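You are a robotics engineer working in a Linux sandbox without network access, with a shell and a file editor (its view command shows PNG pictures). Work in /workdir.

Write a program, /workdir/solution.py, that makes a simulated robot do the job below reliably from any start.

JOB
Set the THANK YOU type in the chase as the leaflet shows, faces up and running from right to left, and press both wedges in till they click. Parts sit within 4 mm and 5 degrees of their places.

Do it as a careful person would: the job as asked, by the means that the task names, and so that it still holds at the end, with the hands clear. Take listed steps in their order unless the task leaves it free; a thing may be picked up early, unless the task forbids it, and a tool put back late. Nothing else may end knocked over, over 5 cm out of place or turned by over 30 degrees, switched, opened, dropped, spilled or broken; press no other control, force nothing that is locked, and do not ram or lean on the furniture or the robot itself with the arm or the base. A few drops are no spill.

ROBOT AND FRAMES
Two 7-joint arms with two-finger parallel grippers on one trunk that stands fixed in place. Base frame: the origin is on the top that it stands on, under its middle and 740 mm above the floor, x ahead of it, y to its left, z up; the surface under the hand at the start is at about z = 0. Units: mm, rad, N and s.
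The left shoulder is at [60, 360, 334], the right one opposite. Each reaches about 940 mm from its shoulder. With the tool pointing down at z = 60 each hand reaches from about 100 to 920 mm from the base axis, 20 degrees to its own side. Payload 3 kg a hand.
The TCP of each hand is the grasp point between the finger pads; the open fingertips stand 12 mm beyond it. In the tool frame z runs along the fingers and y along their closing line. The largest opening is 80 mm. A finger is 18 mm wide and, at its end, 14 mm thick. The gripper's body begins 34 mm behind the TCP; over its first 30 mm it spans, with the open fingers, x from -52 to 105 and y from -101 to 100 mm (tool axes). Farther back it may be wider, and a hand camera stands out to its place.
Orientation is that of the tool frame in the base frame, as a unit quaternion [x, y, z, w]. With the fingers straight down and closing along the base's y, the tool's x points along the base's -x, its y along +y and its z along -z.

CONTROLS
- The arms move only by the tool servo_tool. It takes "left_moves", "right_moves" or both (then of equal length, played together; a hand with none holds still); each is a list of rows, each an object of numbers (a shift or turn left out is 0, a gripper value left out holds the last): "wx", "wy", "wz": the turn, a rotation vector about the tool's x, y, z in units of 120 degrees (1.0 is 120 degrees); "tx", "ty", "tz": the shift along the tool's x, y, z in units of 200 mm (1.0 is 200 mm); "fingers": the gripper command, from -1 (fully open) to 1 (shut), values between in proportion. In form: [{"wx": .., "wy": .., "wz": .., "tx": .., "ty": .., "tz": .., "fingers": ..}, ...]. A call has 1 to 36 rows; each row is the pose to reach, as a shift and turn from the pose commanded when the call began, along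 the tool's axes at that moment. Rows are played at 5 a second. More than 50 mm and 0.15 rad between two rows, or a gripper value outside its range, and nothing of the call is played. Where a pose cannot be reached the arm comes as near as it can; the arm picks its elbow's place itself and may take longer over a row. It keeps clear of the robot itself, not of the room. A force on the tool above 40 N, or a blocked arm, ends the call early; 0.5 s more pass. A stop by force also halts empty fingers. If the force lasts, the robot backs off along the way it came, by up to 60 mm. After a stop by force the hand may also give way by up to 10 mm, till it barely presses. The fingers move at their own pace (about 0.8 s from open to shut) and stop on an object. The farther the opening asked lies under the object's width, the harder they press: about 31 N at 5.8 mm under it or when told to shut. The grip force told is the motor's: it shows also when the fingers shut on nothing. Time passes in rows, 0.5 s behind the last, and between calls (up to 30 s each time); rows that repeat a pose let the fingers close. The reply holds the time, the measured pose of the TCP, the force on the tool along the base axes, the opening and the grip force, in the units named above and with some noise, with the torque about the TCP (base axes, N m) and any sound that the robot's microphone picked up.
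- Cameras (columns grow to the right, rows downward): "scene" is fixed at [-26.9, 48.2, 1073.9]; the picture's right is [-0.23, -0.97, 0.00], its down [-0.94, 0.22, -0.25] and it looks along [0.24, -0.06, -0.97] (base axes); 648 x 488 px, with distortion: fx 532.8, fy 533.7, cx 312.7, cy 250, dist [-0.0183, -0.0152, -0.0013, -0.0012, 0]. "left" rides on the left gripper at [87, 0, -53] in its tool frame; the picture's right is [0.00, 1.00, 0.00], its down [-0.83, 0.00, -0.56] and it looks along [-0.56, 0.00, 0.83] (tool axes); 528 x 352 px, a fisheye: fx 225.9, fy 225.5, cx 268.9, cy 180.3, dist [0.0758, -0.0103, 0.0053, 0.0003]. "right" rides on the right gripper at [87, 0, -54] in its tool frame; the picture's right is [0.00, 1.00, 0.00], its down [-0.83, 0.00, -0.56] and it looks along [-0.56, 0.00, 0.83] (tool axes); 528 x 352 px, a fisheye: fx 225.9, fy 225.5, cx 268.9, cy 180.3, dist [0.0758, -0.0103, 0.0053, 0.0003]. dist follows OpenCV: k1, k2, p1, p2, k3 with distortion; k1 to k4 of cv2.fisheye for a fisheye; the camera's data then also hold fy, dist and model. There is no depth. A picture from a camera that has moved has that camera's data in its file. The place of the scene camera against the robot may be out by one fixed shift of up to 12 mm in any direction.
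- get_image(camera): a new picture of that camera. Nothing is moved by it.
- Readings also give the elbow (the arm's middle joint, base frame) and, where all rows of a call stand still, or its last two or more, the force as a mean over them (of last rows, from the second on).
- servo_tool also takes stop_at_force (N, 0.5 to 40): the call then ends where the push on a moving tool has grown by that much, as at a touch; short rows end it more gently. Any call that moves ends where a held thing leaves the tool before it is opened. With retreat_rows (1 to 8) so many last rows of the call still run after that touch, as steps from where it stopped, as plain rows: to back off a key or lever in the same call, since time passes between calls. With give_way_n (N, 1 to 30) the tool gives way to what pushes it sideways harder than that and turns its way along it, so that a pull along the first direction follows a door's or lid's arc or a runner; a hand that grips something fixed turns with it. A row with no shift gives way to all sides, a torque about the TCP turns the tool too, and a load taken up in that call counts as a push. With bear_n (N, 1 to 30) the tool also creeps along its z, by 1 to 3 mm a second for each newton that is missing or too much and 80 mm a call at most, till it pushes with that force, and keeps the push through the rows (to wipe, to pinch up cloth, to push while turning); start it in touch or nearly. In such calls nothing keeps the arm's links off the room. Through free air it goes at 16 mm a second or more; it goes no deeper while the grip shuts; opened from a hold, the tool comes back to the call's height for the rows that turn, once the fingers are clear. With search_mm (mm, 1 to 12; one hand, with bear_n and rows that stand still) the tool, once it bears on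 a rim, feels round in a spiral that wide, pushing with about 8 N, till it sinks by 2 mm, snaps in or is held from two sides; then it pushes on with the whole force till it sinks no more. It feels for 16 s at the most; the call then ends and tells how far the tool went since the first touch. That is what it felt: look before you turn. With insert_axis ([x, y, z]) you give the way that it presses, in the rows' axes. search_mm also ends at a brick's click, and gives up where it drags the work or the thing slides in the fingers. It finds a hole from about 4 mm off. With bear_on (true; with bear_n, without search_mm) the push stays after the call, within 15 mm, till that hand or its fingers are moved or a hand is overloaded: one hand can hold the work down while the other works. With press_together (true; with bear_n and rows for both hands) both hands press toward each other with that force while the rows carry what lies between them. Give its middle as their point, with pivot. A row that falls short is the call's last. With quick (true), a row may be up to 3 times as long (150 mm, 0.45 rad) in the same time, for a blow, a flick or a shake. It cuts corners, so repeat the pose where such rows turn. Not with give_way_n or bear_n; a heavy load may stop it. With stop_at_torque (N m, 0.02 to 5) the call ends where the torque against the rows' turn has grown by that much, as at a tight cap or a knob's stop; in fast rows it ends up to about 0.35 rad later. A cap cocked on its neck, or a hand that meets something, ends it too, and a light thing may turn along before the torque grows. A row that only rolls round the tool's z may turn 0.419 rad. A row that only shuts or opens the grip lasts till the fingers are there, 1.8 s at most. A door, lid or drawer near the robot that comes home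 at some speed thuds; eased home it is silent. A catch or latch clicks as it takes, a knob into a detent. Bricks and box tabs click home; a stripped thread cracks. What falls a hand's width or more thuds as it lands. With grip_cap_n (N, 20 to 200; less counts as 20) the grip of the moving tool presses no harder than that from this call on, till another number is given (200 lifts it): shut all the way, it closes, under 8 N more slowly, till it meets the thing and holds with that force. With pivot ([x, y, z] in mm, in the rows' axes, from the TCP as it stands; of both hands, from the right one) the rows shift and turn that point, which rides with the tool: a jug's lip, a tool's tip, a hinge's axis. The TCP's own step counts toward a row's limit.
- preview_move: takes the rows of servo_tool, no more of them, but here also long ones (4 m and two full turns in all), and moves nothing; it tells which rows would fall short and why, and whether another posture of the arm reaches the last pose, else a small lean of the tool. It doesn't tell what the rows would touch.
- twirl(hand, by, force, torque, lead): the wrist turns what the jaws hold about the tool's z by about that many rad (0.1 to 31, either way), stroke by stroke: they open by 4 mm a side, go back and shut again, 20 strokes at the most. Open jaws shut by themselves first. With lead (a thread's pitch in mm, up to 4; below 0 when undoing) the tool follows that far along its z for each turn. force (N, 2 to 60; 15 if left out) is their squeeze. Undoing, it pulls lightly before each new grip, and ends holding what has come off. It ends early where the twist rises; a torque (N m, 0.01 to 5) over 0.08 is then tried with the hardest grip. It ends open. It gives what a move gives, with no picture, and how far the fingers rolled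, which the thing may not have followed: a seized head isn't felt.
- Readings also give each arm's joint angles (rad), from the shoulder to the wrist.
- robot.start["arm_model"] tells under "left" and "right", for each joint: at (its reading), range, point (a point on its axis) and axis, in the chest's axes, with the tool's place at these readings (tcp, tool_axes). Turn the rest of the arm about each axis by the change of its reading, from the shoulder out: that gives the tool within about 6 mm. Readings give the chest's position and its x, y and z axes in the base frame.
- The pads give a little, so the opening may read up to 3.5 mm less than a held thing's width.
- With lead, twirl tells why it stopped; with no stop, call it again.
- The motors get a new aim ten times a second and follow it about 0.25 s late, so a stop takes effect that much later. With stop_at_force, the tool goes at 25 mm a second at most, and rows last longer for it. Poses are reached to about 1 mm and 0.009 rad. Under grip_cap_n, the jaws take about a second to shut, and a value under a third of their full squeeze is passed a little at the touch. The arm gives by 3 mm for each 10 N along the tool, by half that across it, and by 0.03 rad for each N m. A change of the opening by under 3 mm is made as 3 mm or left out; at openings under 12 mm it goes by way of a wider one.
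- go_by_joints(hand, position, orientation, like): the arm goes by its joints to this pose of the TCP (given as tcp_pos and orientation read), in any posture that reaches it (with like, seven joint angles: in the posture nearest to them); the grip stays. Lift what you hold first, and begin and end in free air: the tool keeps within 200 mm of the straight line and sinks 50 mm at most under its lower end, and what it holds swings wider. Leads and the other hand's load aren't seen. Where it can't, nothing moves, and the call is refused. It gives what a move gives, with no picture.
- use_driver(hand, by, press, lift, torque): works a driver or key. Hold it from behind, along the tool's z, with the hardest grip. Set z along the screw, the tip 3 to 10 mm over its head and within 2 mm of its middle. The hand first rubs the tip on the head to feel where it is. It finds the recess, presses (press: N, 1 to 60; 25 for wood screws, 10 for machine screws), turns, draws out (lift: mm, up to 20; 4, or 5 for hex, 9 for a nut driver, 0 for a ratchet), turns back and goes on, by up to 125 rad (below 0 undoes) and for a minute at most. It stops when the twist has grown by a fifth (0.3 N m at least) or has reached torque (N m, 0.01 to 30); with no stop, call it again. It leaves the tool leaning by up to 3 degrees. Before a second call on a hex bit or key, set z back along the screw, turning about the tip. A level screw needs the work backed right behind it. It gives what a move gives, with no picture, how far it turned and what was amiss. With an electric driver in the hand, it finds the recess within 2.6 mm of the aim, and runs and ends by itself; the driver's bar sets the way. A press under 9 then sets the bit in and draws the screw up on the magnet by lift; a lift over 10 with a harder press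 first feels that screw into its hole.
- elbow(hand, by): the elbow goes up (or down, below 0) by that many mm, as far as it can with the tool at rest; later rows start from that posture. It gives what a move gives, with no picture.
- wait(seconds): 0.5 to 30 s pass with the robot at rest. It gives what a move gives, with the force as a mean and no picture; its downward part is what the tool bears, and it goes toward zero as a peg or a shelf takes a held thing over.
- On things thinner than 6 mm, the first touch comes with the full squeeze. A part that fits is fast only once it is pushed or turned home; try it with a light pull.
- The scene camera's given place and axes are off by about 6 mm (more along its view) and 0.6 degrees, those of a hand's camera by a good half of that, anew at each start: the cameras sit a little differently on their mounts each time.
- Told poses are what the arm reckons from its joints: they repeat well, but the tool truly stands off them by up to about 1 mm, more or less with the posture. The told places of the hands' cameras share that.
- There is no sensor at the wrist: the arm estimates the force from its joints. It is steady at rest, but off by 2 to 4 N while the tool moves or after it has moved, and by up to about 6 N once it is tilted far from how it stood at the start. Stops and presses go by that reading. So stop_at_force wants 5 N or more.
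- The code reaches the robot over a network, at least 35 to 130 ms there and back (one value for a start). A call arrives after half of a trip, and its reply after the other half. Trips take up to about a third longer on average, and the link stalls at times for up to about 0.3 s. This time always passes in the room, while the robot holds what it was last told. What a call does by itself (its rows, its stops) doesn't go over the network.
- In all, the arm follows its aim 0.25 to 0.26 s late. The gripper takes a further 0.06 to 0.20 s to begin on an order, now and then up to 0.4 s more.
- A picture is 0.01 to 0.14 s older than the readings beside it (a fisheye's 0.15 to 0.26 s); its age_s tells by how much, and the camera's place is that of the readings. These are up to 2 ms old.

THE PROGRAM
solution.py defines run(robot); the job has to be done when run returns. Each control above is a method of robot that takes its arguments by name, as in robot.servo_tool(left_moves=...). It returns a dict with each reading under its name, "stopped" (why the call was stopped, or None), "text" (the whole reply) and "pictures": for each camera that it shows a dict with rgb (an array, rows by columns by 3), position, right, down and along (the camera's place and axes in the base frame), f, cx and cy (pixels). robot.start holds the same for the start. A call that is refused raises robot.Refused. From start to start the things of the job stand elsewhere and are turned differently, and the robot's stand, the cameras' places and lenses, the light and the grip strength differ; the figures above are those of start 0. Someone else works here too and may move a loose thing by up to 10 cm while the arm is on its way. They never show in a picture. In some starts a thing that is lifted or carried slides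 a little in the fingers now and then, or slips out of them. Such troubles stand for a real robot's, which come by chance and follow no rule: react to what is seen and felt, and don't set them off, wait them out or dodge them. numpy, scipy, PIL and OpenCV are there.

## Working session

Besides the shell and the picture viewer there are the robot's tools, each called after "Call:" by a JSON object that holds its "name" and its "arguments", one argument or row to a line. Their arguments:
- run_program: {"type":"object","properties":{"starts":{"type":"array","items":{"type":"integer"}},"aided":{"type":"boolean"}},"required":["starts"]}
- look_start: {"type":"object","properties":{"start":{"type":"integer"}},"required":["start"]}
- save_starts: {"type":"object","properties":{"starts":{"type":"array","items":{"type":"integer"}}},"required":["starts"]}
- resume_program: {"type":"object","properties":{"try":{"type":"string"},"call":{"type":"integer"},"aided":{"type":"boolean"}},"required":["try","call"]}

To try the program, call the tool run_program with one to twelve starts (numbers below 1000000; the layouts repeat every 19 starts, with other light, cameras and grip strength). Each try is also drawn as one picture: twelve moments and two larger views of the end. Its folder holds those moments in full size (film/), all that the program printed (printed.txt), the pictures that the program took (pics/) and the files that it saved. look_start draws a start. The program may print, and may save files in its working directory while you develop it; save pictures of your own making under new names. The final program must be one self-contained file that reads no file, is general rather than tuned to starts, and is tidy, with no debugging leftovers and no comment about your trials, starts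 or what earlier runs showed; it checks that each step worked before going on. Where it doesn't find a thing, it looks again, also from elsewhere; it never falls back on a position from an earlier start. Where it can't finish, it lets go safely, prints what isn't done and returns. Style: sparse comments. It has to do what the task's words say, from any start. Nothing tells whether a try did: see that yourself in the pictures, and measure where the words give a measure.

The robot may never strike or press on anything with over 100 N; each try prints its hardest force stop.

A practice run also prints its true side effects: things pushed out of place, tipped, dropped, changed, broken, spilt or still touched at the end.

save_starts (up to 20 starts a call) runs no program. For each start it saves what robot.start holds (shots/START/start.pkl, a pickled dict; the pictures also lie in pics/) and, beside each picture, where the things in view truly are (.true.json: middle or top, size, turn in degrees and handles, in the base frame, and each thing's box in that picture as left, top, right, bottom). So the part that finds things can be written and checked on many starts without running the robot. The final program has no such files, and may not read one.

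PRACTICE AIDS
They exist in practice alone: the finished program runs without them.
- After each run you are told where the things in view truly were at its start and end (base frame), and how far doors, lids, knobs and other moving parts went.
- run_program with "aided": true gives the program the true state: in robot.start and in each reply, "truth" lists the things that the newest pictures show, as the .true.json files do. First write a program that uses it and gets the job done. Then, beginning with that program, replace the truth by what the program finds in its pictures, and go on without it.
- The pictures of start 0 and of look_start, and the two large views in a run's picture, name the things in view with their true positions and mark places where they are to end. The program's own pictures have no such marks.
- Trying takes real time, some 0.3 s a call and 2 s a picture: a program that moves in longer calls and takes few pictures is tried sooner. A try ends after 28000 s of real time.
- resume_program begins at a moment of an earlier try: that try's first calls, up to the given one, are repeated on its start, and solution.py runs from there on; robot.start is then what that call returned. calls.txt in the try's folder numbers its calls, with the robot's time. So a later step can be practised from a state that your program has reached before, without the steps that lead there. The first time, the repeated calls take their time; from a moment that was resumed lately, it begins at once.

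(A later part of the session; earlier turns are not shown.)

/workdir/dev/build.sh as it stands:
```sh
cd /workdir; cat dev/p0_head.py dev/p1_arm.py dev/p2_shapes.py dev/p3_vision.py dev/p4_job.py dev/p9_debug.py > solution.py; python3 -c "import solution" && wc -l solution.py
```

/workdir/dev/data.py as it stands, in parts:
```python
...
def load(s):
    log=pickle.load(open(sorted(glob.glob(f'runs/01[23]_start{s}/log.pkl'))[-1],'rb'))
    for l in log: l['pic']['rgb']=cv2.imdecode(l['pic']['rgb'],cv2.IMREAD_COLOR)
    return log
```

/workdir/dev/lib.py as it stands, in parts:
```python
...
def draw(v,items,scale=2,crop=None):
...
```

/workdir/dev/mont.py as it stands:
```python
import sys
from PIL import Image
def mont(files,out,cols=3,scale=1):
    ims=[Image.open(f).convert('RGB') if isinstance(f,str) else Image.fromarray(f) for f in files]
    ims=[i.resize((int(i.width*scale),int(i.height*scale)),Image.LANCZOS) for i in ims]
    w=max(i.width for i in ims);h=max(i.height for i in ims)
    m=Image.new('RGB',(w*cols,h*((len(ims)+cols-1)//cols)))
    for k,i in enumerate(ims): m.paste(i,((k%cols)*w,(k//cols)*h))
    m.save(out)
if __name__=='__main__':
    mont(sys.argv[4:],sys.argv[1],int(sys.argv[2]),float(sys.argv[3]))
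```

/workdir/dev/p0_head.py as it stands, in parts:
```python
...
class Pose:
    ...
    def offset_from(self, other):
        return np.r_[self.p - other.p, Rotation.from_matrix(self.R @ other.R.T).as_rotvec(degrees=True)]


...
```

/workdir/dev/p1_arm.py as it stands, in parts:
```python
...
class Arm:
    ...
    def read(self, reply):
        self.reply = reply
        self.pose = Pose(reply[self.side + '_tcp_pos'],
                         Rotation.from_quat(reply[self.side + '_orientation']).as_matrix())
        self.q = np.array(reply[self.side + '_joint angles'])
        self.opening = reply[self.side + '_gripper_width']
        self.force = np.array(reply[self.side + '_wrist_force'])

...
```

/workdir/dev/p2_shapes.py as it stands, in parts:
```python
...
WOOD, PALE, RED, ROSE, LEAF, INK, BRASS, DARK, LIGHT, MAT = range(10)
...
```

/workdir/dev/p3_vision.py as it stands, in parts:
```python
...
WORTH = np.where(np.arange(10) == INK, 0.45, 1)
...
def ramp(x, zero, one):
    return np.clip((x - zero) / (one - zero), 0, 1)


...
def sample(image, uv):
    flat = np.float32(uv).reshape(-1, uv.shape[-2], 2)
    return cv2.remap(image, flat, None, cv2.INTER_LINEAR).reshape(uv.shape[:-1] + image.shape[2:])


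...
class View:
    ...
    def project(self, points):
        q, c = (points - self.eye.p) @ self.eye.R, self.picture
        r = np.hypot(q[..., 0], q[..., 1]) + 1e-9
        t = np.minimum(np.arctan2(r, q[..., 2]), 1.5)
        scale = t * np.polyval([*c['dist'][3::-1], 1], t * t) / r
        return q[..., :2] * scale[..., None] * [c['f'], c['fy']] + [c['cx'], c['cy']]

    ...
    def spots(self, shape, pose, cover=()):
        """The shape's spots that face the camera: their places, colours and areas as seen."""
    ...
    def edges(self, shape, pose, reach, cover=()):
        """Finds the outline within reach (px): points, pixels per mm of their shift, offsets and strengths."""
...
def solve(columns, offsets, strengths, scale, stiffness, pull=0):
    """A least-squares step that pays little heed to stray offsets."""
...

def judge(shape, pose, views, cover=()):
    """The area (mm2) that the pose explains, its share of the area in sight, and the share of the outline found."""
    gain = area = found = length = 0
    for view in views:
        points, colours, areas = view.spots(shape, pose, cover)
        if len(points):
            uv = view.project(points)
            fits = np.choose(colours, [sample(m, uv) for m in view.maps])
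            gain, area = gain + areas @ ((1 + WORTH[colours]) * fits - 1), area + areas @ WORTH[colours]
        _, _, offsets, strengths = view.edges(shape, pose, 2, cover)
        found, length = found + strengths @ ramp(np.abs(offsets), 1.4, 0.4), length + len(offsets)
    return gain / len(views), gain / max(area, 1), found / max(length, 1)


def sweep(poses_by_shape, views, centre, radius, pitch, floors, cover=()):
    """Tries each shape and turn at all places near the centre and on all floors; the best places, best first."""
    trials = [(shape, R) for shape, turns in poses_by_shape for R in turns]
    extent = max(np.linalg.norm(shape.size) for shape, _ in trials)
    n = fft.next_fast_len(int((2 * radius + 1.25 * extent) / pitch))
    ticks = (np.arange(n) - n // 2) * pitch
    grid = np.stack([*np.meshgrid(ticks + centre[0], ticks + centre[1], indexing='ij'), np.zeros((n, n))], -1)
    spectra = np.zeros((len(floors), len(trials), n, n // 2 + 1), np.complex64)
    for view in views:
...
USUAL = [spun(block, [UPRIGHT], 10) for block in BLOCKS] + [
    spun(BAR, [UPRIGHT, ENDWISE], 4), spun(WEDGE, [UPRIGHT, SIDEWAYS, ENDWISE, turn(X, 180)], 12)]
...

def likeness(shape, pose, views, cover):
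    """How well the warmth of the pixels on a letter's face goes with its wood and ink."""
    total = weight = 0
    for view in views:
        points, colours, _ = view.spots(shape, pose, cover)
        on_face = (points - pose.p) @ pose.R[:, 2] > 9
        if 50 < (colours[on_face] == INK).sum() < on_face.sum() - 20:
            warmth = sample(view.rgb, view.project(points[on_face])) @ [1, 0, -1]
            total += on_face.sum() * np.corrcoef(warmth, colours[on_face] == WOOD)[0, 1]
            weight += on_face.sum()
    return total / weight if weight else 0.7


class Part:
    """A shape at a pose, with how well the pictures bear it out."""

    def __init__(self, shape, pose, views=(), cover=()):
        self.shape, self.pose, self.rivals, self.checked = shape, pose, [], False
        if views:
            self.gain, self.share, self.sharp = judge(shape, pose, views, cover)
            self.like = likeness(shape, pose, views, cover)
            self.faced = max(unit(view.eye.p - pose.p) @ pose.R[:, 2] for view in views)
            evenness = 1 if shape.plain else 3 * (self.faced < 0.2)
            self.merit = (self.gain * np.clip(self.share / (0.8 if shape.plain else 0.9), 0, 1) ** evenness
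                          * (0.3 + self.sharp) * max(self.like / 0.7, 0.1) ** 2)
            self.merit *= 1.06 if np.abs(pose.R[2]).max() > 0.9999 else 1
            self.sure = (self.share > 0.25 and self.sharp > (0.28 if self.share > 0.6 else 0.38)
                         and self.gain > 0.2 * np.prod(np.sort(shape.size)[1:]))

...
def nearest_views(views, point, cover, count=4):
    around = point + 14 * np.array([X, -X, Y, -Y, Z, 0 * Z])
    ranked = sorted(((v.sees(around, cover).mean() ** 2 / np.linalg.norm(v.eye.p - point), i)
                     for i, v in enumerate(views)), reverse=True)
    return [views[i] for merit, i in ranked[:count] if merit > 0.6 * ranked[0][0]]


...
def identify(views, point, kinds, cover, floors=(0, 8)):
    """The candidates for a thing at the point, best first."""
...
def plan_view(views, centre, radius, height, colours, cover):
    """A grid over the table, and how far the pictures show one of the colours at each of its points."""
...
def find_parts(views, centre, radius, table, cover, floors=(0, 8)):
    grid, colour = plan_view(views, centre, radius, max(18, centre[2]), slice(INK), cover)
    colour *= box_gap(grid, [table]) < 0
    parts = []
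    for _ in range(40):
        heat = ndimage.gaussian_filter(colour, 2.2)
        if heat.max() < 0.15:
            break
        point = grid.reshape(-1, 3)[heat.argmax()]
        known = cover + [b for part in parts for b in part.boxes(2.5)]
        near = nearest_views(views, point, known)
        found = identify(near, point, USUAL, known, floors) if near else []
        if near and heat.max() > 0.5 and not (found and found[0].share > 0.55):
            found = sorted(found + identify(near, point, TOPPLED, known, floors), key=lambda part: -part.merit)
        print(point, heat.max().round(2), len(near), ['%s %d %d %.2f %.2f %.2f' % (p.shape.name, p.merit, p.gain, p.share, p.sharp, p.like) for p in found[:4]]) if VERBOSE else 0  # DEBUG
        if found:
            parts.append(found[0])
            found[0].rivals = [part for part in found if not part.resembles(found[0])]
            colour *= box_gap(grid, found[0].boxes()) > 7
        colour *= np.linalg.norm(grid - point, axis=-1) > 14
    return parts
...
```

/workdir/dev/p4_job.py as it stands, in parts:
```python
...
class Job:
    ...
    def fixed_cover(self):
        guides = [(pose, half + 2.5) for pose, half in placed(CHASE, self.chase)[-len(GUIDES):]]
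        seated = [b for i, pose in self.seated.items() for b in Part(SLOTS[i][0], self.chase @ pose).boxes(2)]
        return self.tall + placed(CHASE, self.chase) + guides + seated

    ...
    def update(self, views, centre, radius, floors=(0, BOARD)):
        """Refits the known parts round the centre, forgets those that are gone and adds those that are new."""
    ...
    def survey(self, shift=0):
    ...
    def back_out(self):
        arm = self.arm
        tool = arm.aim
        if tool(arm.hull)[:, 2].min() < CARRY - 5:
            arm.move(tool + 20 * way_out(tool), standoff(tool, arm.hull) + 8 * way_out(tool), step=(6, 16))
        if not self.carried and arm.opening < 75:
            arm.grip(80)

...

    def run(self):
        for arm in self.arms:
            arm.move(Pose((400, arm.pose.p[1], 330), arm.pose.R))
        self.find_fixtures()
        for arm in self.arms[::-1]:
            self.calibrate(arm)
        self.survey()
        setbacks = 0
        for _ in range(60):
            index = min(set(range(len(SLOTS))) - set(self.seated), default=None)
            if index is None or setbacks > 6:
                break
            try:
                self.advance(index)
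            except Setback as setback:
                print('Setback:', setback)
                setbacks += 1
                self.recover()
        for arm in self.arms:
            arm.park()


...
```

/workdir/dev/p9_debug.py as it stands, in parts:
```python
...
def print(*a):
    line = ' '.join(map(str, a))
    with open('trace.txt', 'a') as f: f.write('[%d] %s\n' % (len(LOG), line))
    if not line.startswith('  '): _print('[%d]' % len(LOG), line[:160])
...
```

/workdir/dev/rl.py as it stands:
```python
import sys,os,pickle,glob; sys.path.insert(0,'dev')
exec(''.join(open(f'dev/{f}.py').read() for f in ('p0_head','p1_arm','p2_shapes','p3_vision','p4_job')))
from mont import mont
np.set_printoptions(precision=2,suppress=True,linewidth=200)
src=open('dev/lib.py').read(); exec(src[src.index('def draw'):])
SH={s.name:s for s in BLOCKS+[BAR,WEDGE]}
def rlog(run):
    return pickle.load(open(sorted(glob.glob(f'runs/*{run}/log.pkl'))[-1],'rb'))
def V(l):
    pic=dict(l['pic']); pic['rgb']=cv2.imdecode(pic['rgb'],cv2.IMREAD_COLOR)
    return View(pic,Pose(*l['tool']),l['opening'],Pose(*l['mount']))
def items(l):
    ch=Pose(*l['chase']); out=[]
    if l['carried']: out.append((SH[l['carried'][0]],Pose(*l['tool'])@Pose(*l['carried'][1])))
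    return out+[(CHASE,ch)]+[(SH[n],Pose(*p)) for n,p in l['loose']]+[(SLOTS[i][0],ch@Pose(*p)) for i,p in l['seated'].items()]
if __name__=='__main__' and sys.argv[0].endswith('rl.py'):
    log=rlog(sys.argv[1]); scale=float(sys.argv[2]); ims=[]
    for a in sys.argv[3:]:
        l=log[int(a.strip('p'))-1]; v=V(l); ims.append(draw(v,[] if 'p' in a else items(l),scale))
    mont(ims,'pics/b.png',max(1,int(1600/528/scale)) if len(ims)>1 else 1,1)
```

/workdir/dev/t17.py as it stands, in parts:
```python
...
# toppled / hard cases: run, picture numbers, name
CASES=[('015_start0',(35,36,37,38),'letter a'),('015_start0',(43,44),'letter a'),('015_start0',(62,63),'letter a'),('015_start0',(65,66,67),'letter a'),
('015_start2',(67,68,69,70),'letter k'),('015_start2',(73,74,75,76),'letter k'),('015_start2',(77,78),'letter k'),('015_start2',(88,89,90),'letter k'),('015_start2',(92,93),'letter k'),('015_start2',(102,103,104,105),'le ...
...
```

View /workdir/pics/b.png

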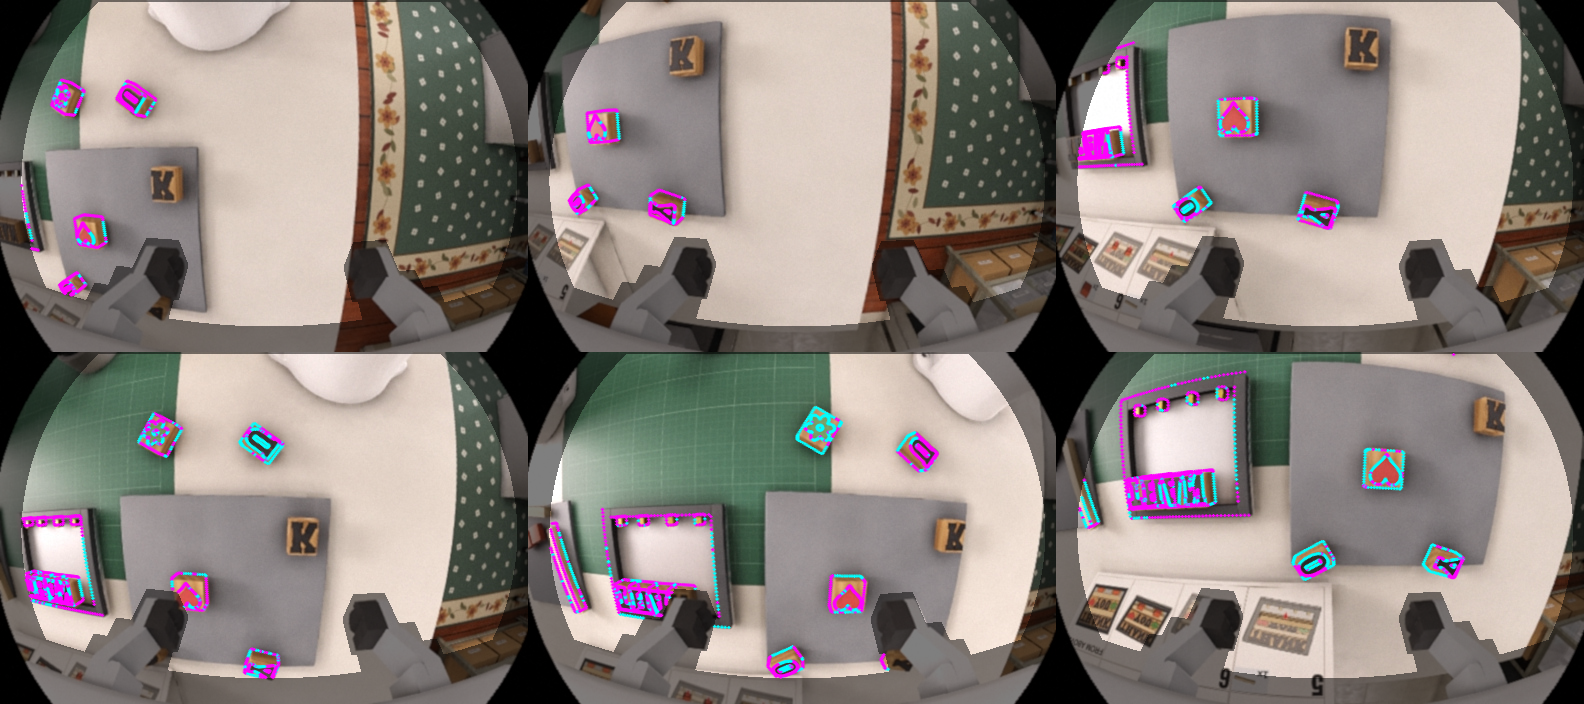

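```bash
cd /workdir; cat > dev/t19.py <<'EOF'
exec(open('dev/rl.py').read())
VERBOSE=1
log=rlog(sys.argv[1]); a,b=int(sys.argv[2]),int(sys.argv[3]); l=log[b-1]
vs=[V(x) for x in log[a-1:b]]; ch=Pose(*l['chase'])
job=Job.__new__(Job); job.chase=ch; job.tall=[(Pose(*p),h) for p,h in l['tall']]; job.seated={i:Pose(*p) for i,p in l['seated'].items()}; job.loose=[]
job.update(vs,ch.p,650)
print([(p.shape.name,p.pose.p.round().tolist()) for p in job.loose])
grid,c=plan_view(vs,ch.p,650,18,slice(INK),job.fixed_cover()); h=ndimage.gaussian_filter(c,2.2)
cv2.imwrite('pics/b.png',cv2.resize(np.uint8(np.hstack([c,h])[::-1,::-1][60:240]*255),None,fx=2,fy=2))
EOF
python3 dev/t19.py 016_start0 45 58 | cut -c1-170
```

```text
[366.57 172.82  18.  ] 0.97 4 ['heart 920 1063 0.65 0.52 0.70', 'heart 918 1059 0.65 0.52 0.70', 'heart 911 1077 0.66 0.55 0.70', 'heart 911 1078 0.66 0.54 0.70']
[ 298.57 -367.18   18.  ] 0.94 4 ['wedge 1050 979 0.92 0.71 0.70', 'wedge 1018 966 0.92 0.69 0.70', 'wedge 1015 986 0.92 0.73 0.70', 'wedge 1011 986 0.92 0.73 0.70']
[174.57 132.82  18.  ] 0.91 4 ['flower 844 966 0.65 0.52 0.70', 'flower 843 962 0.64 0.53 0.70', 'flower 805 964 0.65 0.54 0.70', 'flower 800 961 0.65 0.53 0.70']
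[ 306.57 -399.18   18.  ] 0.86 4 ['wedge 963 1010 0.94 0.60 0.70', 'wedge 959 1006 0.94 0.60 0.70', 'wedge 958 1008 0.94 0.60 0.70', 'wedge 957 1007 0.94 0.60 0.70']
[ 394.57 -271.18   18.  ] 0.84 4 ['bar 3741 2911 0.92 0.91 0.70', 'bar 3737 2911 0.92 0.91 0.70', 'bar 3730 2915 0.92 0.91 0.70', 'bar 3723 2911 0.92 0.91 0.70']
[470.57 256.82  18.  ] 0.78 4 ['Y 482 659 0.59 0.40 0.72', 'Y 481 660 0.59 0.40 0.72', 'Y 480 657 0.58 0.38 0.70', 'Y 472 656 0.58 0.39 0.72']
[466.57 100.82  18.  ] 0.73 4 ['O 422 604 0.59 0.48 0.66', 'O 422 595 0.59 0.45 0.66', 'O 415 599 0.59 0.47 0.66', 'O 415 600 0.59 0.47 0.66']
[ 258.57 -339.18   18.  ] 0.72 4 ['bar 1215 1689 0.70 0.53 0.70', 'bar 1199 1689 0.70 0.52 0.70', 'bar 1171 1603 0.59 0.63 0.70', 'bar 1069 1579 0.58 0.63 0.70']
[302.57 312.82  18.  ] 0.54 4 []
[190.57 248.82  18.  ] 0.48 4 []
[282.57 300.82  18.  ] 0.42 4 []
[202.57 268.82  18.  ] 0.37 4 []
[306.57 292.82  18.  ] 0.3 4 []
[282.57 320.82  18.  ] 0.24 4 []
[ 370.57 -143.18   18.  ] 0.23 4 []
[394.57 -23.18  18.  ] 0.21 3 []
[ 366.57 -103.18   18.  ] 0.21 3 []
[174.57 252.82  18.  ] 0.2 4 []
[366.57 -67.18  18.  ] 0.18 3 []
[282.57  -7.18  18.  ] 0.17 4 []
[ 394.57 -147.18   18.  ] 0.16 3 []
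[('heart', [368.0, 173.0, 20.0]), ('wedge', [296.0, -363.0, 16.0]), ('flower', [174.0, 133.0, 11.0]), ('wedge', [307.0, -399.0, 15.0]), ('bar', [360.0, -284.0, 16.0]), ('
```

View /workdir/pics/b.png

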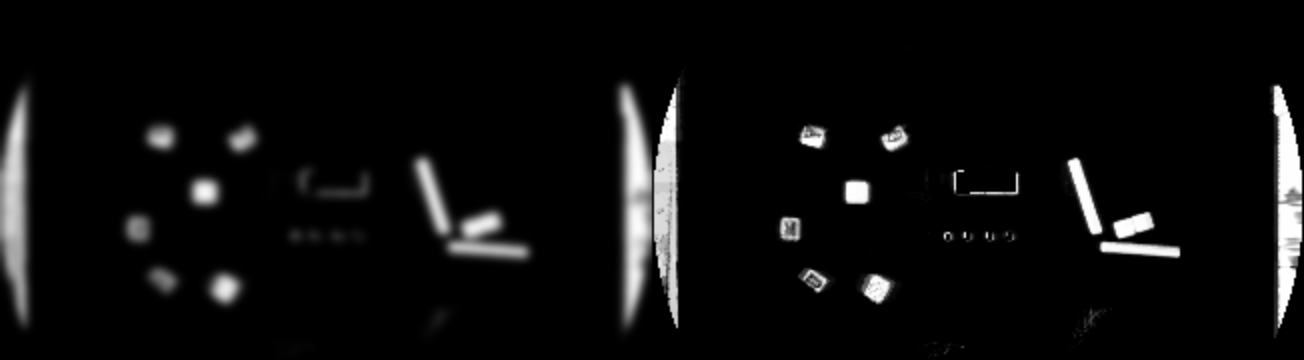

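```bash
cd /workdir; cat > dev/t20.py <<'EOF'
exec(open('dev/rl.py').read().replace("exec(''.join(","exec((lambda s:s.replace('if part.sure and box_gap','if box_gap'))(''.join(").replace("'p4_job')))","'p4_job'))))"))
log=rlog('016_start0'); l=log[57]
vs=[V(x) for x in log[44:58]]
print(l['mount'], log[44]['side'], Pose(*log[44]['mount']).offset_from(Pose()), Pose(*rlog('015_start0')[44]['mount']).offset_from(Pose()),rlog('015_start0')[44]['side'])
ims=[]
for pt in ([302,312,18],[190,249,18]):
    pt=np.array(pt,float); near=nearest_views(vs,pt,[]); F=identify(near,pt,USUAL,[])
    for p in F[:3]: print(p.shape.name,p.pose.p,int(p.merit),int(p.gain),'%.2f %.2f %.2f'%(p.share,p.sharp,p.like),[round(judge(p.shape,p.pose,[v])[2],2) for v in near],[round(judge(p.shape.body,p.pose,[v])[2],2) for v in near])
    ims+=[draw(v,[(F[0].shape,F[0].pose)],5,150) for v in near]
mont(ims,'pics/b.png',4,1)
EOF
python3 dev/t20.py | tail -7 | cut -c1-200
```

```text
       [ 0.,  0.,  1.]])) left [ 0.45 -1.16  3.1  -0.38  0.31 -0.83] [ 0.73  1.21  8.31  0.18  0.09 -0.25] right
K [295.6  305.33  19.5 ] 432 611 0.59 0.37 0.70 [np.float64(0.36), np.float64(0.41), np.float64(0.34), np.float64(0.35)] [np.float64(0.45), np.float64(0.6), np.float64(0.38), np.float64(0.59)]
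K [295.77 305.16  19.37] 424 606 0.58 0.37 0.70 [np.float64(0.38), np.float64(0.37), np.float64(0.37), np.float64(0.36)] [np.float64(0.5), np.float64(0.5), np.float64(0.46), np.float64(0.6)]
K [295.75 305.17  19.39] 424 607 0.58 0.37 0.70 [np.float64(0.37), np.float64(0.38), np.float64(0.36), np.float64(0.36)] [np.float64(0.5), np.float64(0.52), np.float64(0.44), np.float64(0.59)]
U [190.36 257.86  11.5 ] 209 456 0.48 0.34 0.58 [np.float64(0.68), np.float64(0.17), np.float64(0.1), np.float64(0.41)] [np.float64(0.62), np.float64(0.27), np.float64(0.07), np.float64(0.55)]
U [190.38 257.71  11.59] 204 457 0.48 0.35 0.58 [np.float64(0.7), np.float64(0.18), np.float64(0.11), np.float64(0.41)] [np.float64(0.64), np.float64(0.27), np.float64(0.06), np.float64(0.56)]
U [190.29 257.67  11.44] 199 453 0.48 0.35 0.57 [np.float64(0.71), np.float64(0.18), np.float64(0.11), np.float64(0.41)] [np.float64(0.65), np.float64(0.29), np.float64(0.06), np.float64(0.59)]
```

View /workdir/pics/b.png

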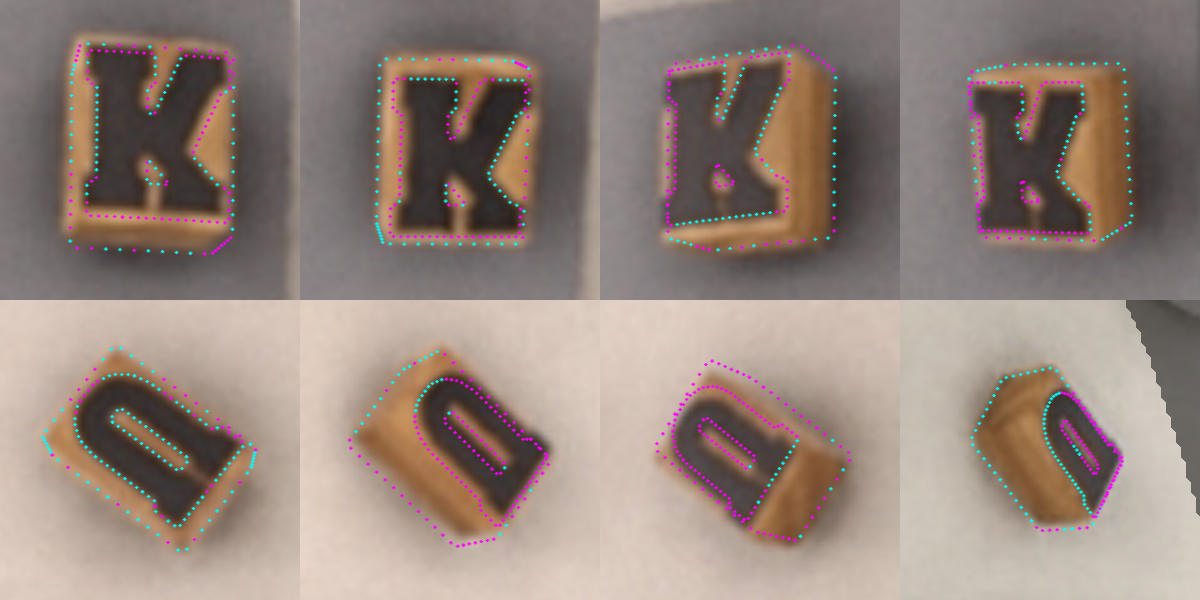

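```bash
cd /workdir; python3 - <<'EOF'
def rep(a,b):
    global s
    assert s.count(a)==1,a
    s=s.replace(a,b)
s=open('dev/p3_vision.py').read()
a=s.index("def judge"); b=s.index("def sweep")
s=s[:a]+'''def judge(shape, pose, views, cover=()):
    """The area (mm2) that the pose explains, its share of the area in sight, the share of the outline found, and
    how well a letter's wood and ink go with the pixels' warmth. Each view may be off by a millimetre of its own."""
    gain = area = found = length = like = letter = 0
    for view in views:
        _, slopes, offsets, strengths = view.edges(shape, pose, 2.5, cover)
        shift = solve(slopes, offsets, strengths, 1, np.full(3, 1 + strengths.sum() / 25))
        found, length = found + strengths @ ramp(np.abs(offsets - slopes @ shift), 1.3, 0.3), length + len(offsets)
        points, colours, areas = view.spots(shape, pose + shift, cover)
        if not len(points):
            continue
        uv = view.project(points)
        fits = np.choose(colours, [sample(m, uv) for m in view.maps])
        gain, area = gain + areas @ ((1 + WORTH[colours]) * fits - 1), area + areas @ WORTH[colours]
        face = (points - pose.p - shift) @ pose.R[:, 2] > 9
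        if 50 < (colours[face] == INK).sum() < face.sum() - 20:
            warmth = sample(view.rgb, uv[face]) @ [1, 0, -1]
            like, letter = like + face.sum() * np.corrcoef(warmth, colours[face] == WOOD)[0, 1], letter + face.sum()
    return gain / len(views), gain / max(area, 1), found / max(length, 1), like / letter if letter else 0.7


'''+s[b:]
a=s.index("def likeness"); b=s.index("class Part")
s=s[:a]+s[b:]
rep('''            self.gain, self.share, self.sharp = judge(shape, pose, views, cover)
            self.like = likeness(shape, pose, views, cover)
''','''            self.gain, self.share, self.sharp, self.like = judge(shape, pose, views, cover)
''')
open('dev/p3_vision.py','w').write(s)
EOF
python3 dev/t20.py | tail -6 | cut -c1-60; python3 dev/t19.py 016_start0 45 58 | cut -c1-110 | head -16; (python3 dev/t11.py > /tmp/t11.txt 2>&1 &) ; python3 dev/t13.py 2>&1 | cut -c1-150 | grep -v "^  [0-9]*s" | grep -v "wedge wedge"; sleep 45; grep -v "^START" /tmp/t11.txt | cut -c1-150
```

```text
K [295.6  305.33  19.5 ] 701 668 0.64 0.51 0.77 [np.float64(
K [295.75 305.17  19.39] 688 666 0.64 0.50 0.77 [np.float64(
K [295.77 305.16  19.37] 683 666 0.64 0.50 0.77 [np.float64(
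U [190.36 257.86  11.5 ] 547 592 0.62 0.53 0.72 [np.float64(
U [190.38 257.71  11.59] 514 589 0.62 0.53 0.72 [np.float64(
U [190.29 257.67  11.44] 511 588 0.62 0.54 0.71 [np.float64(
[366.57 172.82  18.  ] 0.97 4 ['heart 1319 1164 0.71 0.77 0.70', 'heart 1291 1161 0.71 0.75 0.70', 'heart 1258
[ 298.57 -367.18   18.  ] 0.94 4 ['wedge 1071 988 0.92 0.72 0.70', 'wedge 1040 978 0.93 0.70 0.70', 'wedge 102
[174.57 132.82  18.  ] 0.91 4 ['flower 1050 1074 0.72 0.62 0.70', 'flower 1041 1071 0.72 0.62 0.70', 'flower 9
[ 306.57 -399.18   18.  ] 0.86 4 ['wedge 1142 1037 0.96 0.74 0.70', 'wedge 1138 1036 0.96 0.74 0.70', 'wedge 1
[ 394.57 -271.18   18.  ] 0.84 4 ['bar 3738 2900 0.92 0.92 0.70', 'bar 3737 2901 0.92 0.92 0.70', 'bar 3729 29
[470.57 256.82  18.  ] 0.78 4 ['Y 763 719 0.64 0.52 0.78', 'Y 687 701 0.62 0.51 0.77', 'Y 684 702 0.62 0.51 0.
[466.57 100.82  18.  ] 0.73 4 ['O 658 634 0.63 0.59 0.73', 'O 642 650 0.64 0.60 0.73', 'O 641 655 0.65 0.59 0.
[ 258.57 -339.18   18.  ] 0.72 4 ['bar 1232 1702 0.70 0.53 0.70', 'bar 1231 1700 0.70 0.53 0.70', 'bar 1191 16
[302.57 312.82  18.  ] 0.54 4 ['K 701 668 0.64 0.51 0.77', 'K 696 669 0.64 0.51 0.77', 'K 652 666 0.64 0.51 0.
[190.57 248.82  18.  ] 0.48 4 ['U 545 591 0.62 0.53 0.72', 'U 517 590 0.62 0.53 0.72', 'U 505 587 0.62 0.53 0.
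[ 370.57 -143.18   18.  ] 0.23 4 []
[394.57 -23.18  18.  ] 0.21 3 []
[ 366.57 -103.18   18.  ] 0.21 3 []
[366.57 -67.18  18.  ] 0.18 3 []
[282.57  -7.18  18.  ] 0.17 4 []
[ 394.57 -147.18   18.  ] 0.16 3 []
2 NONE letter t block[350.0, 244.0, 20.0]
8 bar bar [255.0, -530.0, 14.0] 19 [-0.68 -1.02  0.3 ] 0 0 2797 0.98 0.88 0.70 bar 0.91
11 bar bar [365.0, -295.0, 16.0] 0 [-2.35 -2.07 -7.  ] 1 89 1937 0.79 0.39 0.70 None 0.00
14 bar bar [244.0, -502.0, 16.0] 0 [ 0.36  1.25 -0.31] 0 14 2502 1.00 0.55 0.70 bar 0.86
14 bar bar [327.0, -527.0, 15.0] 6 [0.98 1.63 0.65] 0 5 2466 0.98 0.51 0.70 bar 0.78
15 NONE letter o block[469.0, 51.0, 13.0]
17 bar bar [406.0, -289.0, 16.0] 0 [ 0.99  8.07 -0.21] 0 1 1916 0.71 0.69 0.70 bar 0.77
[-0.12 -0.08 -0.5   0.15  0.12  0.8   0.67] [1.32 1.22 0.66 0.86 1.05 0.97 0.85] [-2.35 -2.07 -7.   -0.93 -2.41  0.57  0.39]
```

```bash
cd /workdir; sleep 100; grep -v "^START" /tmp/t11.txt | cut -c1-150; sh dev/build.sh; awk '$4=="get_image"{n++; if(n==132||n==133) print}' runs/016_start0/calls.txt; awk '$4=="get_image"{n++; if(n==84) print}' runs/016_start1/calls.txt
```

```text
   missed [] 24.0s min share/sharp 0.61 0.53
   bar bar [417.0, -194.0, 9.0] 90 [-6.14 -6.96 11.53] 3 -72 1731 0.70 0.33
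   missed [] 19.3s min share/sharp 0.61 0.33
   missed [] 14.0s min share/sharp 0.62 0.49
   flower flower [182.0, 465.0, 12.0] 0 [-4.26 -1.43 -0.5 ] 0 0 1105 0.79 0.74
   Y Y [359.0, 465.0, 15.0] 19 [-3.25 -0.54  0.29] 1 0 798 0.79 0.54
   K K [184.0, 378.0, 12.0] 0 [-3.31 -1.46 -0.5 ] 0 0 730 0.70 0.56
   missed [] 18.4s min share/sharp 0.66 0.38
   missed [] 12.8s min share/sharp 0.57 0.40
   missed [] 12.0s min share/sharp 0.67 0.36
   missed [] 11.5s min share/sharp 0.64 0.42
   O O [469.0, 51.0, 13.0] 90 [ 0.61  0.53 -0.74] 1 79 986 0.88 0.58
   missed [] 14.2s min share/sharp 0.60 0.48
   N H [476.0, 122.0, 19.0] 21 [ 0.06  0.39 -0.83] -1 1 685 0.71 0.31
   bar H [476.0, 122.0, 19.0] 21 [ 91.04  26.69 -11.5 ] -23 -21 678 0.31 0.39
   missed [] 36.3s min share/sharp 0.31 0.31
   wedge wedge [228.0, -467.0, 16.0] 90 [-0.53 -0.04 -2.18] 0 -20 600 0.81 0.59
   bar bar [211.0, -336.0, 16.0] 0 [-2.45 -3.29 -8.5 ] 0 0 2511 0.93 0.65
   missed [] 11.1s min share/sharp 0.59 0.54
1476 solution.py
416 835.6 s get_image
421 843.6 s get_image
290 547.2 s get_image
```

```bash
cd /workdir; python3 - <<'EOF'
def rep(a,b):
    global s
    assert s.count(a)==1,a
    s=s.replace(a,b)
s=open('dev/p3_vision.py').read()
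rep("self.sure = (self.share > 0.25 and","self.sure = (self.share > (0.45 if shape.plain else 0.3) and")
open('dev/p3_vision.py','w').write(s)
s=open('dev/p4_job.py').read()
rep('''    def run(self):
        for arm in self.arms:''','''    def prepare(self):
        if RESUME: return resume(self)  # DEBUG
        for arm in self.arms:''')
rep('''        self.survey()
        setbacks = 0
''','''        self.survey()

    def run(self):
        self.prepare()
        setbacks = 0
''')
open('dev/p4_job.py','w').write(s)
s=open('dev/p9_debug.py').read()
s+='''def resume(job):
    P = lambda t: Pose(*t)
    job.chase, job.tall = P(RESUME['chase']), [(P(p), np.array(h)) for p, h in RESUME['tall']]
    job.seated = {i: P(p) for i, p in RESUME['seated'].items()}
    for a in job.arms: a.mount = P(RESUME[a.side])
    job.arm = job.arms[RESUME['side'] == 'right']
    job.back_out()
    job.survey()
'''
open('dev/p9_debug.py','w').write(s)
EOF
cat > dev/resume.py <<'EOF'
# usage: resume.py RUN PIC  -> state after picture PIC (seated taken from the next picture)
import sys,pickle,glob,numpy as np
d=sorted(glob.glob(f'runs/*{sys.argv[1]}'))[-1]; log=pickle.load(open(d+'/log.pkl','rb')); n=int(sys.argv[2]); l=log[min(n,len(log)-1)]
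L=lambda x:[L(y) for y in x] if isinstance(x,(list,tuple)) else {k:L(v) for k,v in x.items()} if isinstance(x,dict) else np.asarray(x).tolist()
S=dict(chase=L(l['chase']),tall=L(l['tall']),seated=L(l['seated']),side=log[n-1]['side'])
for x in log: S[x['side']]=L(x['mount'])
open('dev/p8_state.py','w').write('\nRESUME = %r\n'%S)
calls=[x.split() for x in open(d+'/calls.txt')]; g=[c for c in calls if 'get_image' in c]
print(d,g[n-1+len(g)-len(log)],sorted(S['seated']))
EOF
cat > dev/build.sh <<'EOF'
cd /workdir; [ "$1" = r ] || printf '\nRESUME = None\n' > dev/p8_state.py
cat dev/p0_head.py dev/p1_arm.py dev/p2_shapes.py dev/p3_vision.py dev/p4_job.py dev/p8_state.py dev/p9_debug.py > solution.py; python3 -c "import solution" && wc -l solution.py
EOF
python3 dev/resume.py 016_start0 133; sh dev/build.sh r
```

```text
runs/016_start0 ['421', '843.6', 's', 'get_image'] [0, 1, 2, 3, 4, 5, 6, 7, 8, 9]
1490 solution.py
```

Call:
{"name": "resume_program", "arguments": {
  "try": "016_start0",
  "call": 421,
  "aided": true
}}

```text
start 0: the program ran to its end; ended at 1357 s after 227 calls; force stops 0; side effects: none; picture: runs/017_start0/film.png
truly, at the start (base frame, mm): letter t block middle [369.0, 238.0, 20.0], turned -92.0 degrees; letter h block middle [290.0, 108.0, 20.0], turned -92.0 degrees; letter a block middle [468.0, 343.0, 18.0], turned -20.0 degrees; letter n block middle [443.0, 170.0, 20.0], turned -92.0 degrees; letter k block middle [295.0, 306.0, 20.0], turned -92.0 degrees; spacer bar middle [359.0, -284.0, 16.0], turned 18.0 degrees; heart ornament middle [368.0, 172.0, 20.0], turned -92.0 degrees; letter y block middle [478.0, 260.0, 20.0], turned -17.0 degrees; letter o block middle [473.0, 96.0, 20.0], turned 30.0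 degrees; letter u block middle [191.0, 258.0, 12.0], turned -37.0 degrees; flower ornament middle [174.0, 134.0, 12.0], turned 60.0 degrees; spacer bar middle [253.0, -394.0, 16.0], turned -94.0 degrees; locking wedge middle [296.0, -363.0, 16.0], turned 15.0 degrees; locking wedge middle [308.0, -399.0, 16.0], turned -163.0 degrees; type leaflet middle [611.0, -92.0, 133.0], turned -89.0 degrees; type chase middle [340.0, -70.0, 10.0], turned -90.0 degrees
truly, at the end (base frame, mm): letter t block middle [387.0, -134.0, 19.0], turned -90.0 degrees; letter h block middle [387.0, -103.0, 19.0], turned -90.0 degrees; letter a block middle [387.0, -71.0, 19.0], turned -90.0 degrees; letter n block middle [387.0, -40.0, 19.0], turned -90.0 degrees; letter k block middle [387.0, -9.0, 19.0], turned -90.0 degrees; spacer bar middle [358.0, -69.0, 15.0], turned -90.0 degrees; heart ornament middle [329.0, -129.0, 19.0], turned -90.0 degrees; letter y block middle [329.0, -96.0, 19.0], turned -90.0 degrees; letter o block middle [329.0, -68.0, 19.0], turned -90.0 degrees; letter u block middle [329.0, -42.0, 19.0], turned -90.0 degrees; flower ornament middle [329.0, -9.0, 19.0], turned -90.0 degrees; spacer bar middle [299.0, -70.0, 15.0], turned 90.0 degrees; locking wedge middle [296.0, -362.0, 16.0], turned 15.0 degrees; locking wedge middle [308.0, -399.0, 16.0], turned -163.0 degrees; furniture board middle [343.0, -362.0, 4.0], turned -87.0 degrees
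[47] Setback: there is no way to take the wedge
[50] Setback: the wedge is not where it was
[54] Setback: the grip on the wedge is 47.7 mm wide
[59] Setback: the grip on the wedge is 30.1 mm wide
[62] Setback: the grip on the wedge is 22.9 mm wide
[65] Setback: the wedge is not where it was
[68] Setback: the grip on the wedge is 30.1 mm wide
[68] end: seated 12 clicked 0 time 1356 cpu 117
```

```bash
cd /workdir; grep -v "chase \[" runs/017_start0/trace.txt | cut -c1-170 | head -64; python3 dev/rl.py 017_start0 1 41 42 49 50 54 59
```

```text
[14]   survey wedge(295,-362) flower(173,133) wedge(307,-399) bar(252,-394) bar(357,-65)
[16]     seen flower [173.6 134.6  11.7] yaw 60 tilt 0 0.83 0.81 rival 0.49 2 | true flower ornament [-0.4  0.6 -0.3] yaw 60 tilt 0
[16]     flower set 0.9 
[17]       pre-grasp [ 0.2  0.1 -0.1] 0.83 0.80
[18]       in hand [ 0.  -0.   0.2  0.  -0.4 -0. ] 1.00 0.44
[18]       seat [-0.4 -0.1 -0.5] None [-1.4 -0.8  2.1]
[19]       confirm [-0.6  1.1 -0.1 -1.1  0.4  0.5] 0.78 0.66
[26]     seen bar [ 252.5 -393.5   14.2] yaw 86 tilt 1 0.58 0.64 rival 0.76 2 | true spacer bar [-0.5  0.5 -1.8] yaw -94 tilt 0
[26]     bar set 9.0 move
[27]       pre-grasp [ 0.2  0.3 -0.2] 1.00 0.79
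[28]       in hand [ 0.2  0.4 -2.  -0.1 -0.7  0.1] 0.97 0.96
[28]       put down [-0.   0.8  0.5] stopped in row 19 (right hand): the force on the tool changed by as much as was asked; the commanded pose now lies on the row's line,
[30]     seen bar [211.9  -4.3   7.3] yaw -89 tilt 0 0.98 0.89 rival 0.55 2 | true spacer bar [-0.1  0.7 -0.7] yaw 90 tilt 0
[30]     bar set 0.6 
[31]       pre-grasp [ 0.3 -0.   0.3] 0.86 0.79
[32]       in hand [ 0.5  0.2 -0.2  0.   1.  -0. ] 0.71 0.43
[32]       seat [-0.6 -0.3 -0.1] None [ 0.7 -0.3 -2.4]
[33]       confirm [-1.2 -0.2 -0.2  0.1 -0.  -0.1] 0.86 0.58
[35]     seen wedge [ 296.  -361.1   13.6] yaw 167 tilt 83 0.95 0.36 rival 1.00 2 | true locking wedge [ 0.   1.9 -2.4] yaw 15 tilt 90
[36]     seen wedge [ 289.5 -364.4   24. ] yaw 123 tilt 97 0.96 0.56 rival 0.72 3 | true locking wedge [-6.5 -1.4  8. ] yaw 15 tilt 90
[36]     wedge set 14.0 
[38]     seen wedge [ 303.4 -360.3   24. ] yaw 15 tilt 89 0.82 0.44 rival 0.88 2 | true locking wedge [7.4 2.7 8. ] yaw 15 tilt 90
[45]     seen wedge [ 308.8 -398.6   13.9] yaw -136 tilt 84 0.94 0.39 rival 0.97 2 | true locking wedge [ 0.8  0.4 -2.1] yaw -163 tilt 90
[46]     seen wedge [ 308.8 -398.7   13.8] yaw -134 tilt 84 0.94 0.38 rival 0.98 3 | true locking wedge [ 0.8  0.3 -2.2] yaw -163 tilt 90
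[47]     seen wedge [ 308.7 -398.8   13.7] yaw -132 tilt 83 0.94 0.39 rival 0.99 4 | true locking wedge [ 0.7  0.2 -2.3] yaw -163 tilt 90
[47] Setback: there is no way to take the wedge
[49]     seen wedge [ 305.  -360.    26.6] yaw -72 tilt 95 0.96 0.74 rival 0.71 2 | true locking wedge [ 9.   3.  10.6] yaw 15 tilt 90
[49]     wedge set 14.0 move
[50]       pre-grasp [-1.  -0.3  8.2] 0.34 0.05
[50] Setback: the wedge is not where it was
[52]     seen wedge [ 307.  -370.9   21.3] yaw -60 tilt 102 0.99 0.37 rival 0.98 2 | true locking wedge [11.  -7.9  5.3] yaw 15 tilt 90
[53]     seen wedge [ 303.5 -360.4   23. ] yaw 46 tilt 89 0.87 0.30  3 | true locking wedge [7.5 2.6 7. ] yaw 15 tilt 90
[53]     wedge set 14.0 move
[54]       pre-grasp [1.6 0.4 3.5] 0.99 0.24
[54] Setback: the grip on the wedge is 47.7 mm wide
[56]     seen wedge [ 306.3 -359.9   25.8] yaw 95 tilt 96 0.83 0.35 rival 0.85 2 | true locking wedge [10.3  3.1  9.8] yaw 15 tilt 90
[56]     wedge set 14.0 
[58]     seen wedge [ 284.4 -367.2   28.8] yaw 40 tilt 83 0.92 0.50 rival 0.67 2 | true locking wedge [-11.6  -4.2  12.8] yaw 15 tilt 90
[59]       pre-grasp [ 3.8 -2.2 -3.2] 0.89 0.41
[59] Setback: the grip on the wedge is 30.1 mm wide
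[61]     seen wedge [ 310.5 -358.1   25.4] yaw -77 tilt 20 0.86 0.63 rival 0.66 2 | true locking wedge [14.5  4.9  9.4] yaw 15 tilt 90
[61]     wedge set 9.0 move
[62]       pre-grasp [-3.3 -1.4 -1.2] 0.86 0.32
[62] Setback: the grip on the wedge is 22.9 mm wide
[64]     seen wedge [ 302.1 -348.    35.4] yaw -69 tilt 16 0.69 0.36  2 | true locking wedge [ 6.1 15.  19.4] yaw 15 tilt 90
[64]     wedge set 0.3 
[65]       pre-grasp [ 3.2 -2.   8.7] -0.60 0.06
[65] Setback: the wedge is not where it was
[67]     seen wedge [ 297.2 -361.    19. ] yaw 60 tilt 97 0.91 0.38 rival 0.79 2 | true locking wedge [1.2 2.  3. ] yaw 15 tilt 90
[67]     wedge set 14.0 move
[68]       pre-grasp [ 5.3  0.5 -3.5] 0.89 0.45
[68] Setback: the grip on the wedge is 30.1 mm wide
[68] end: seated 12 clicked 0 time 1356 cpu 117
```

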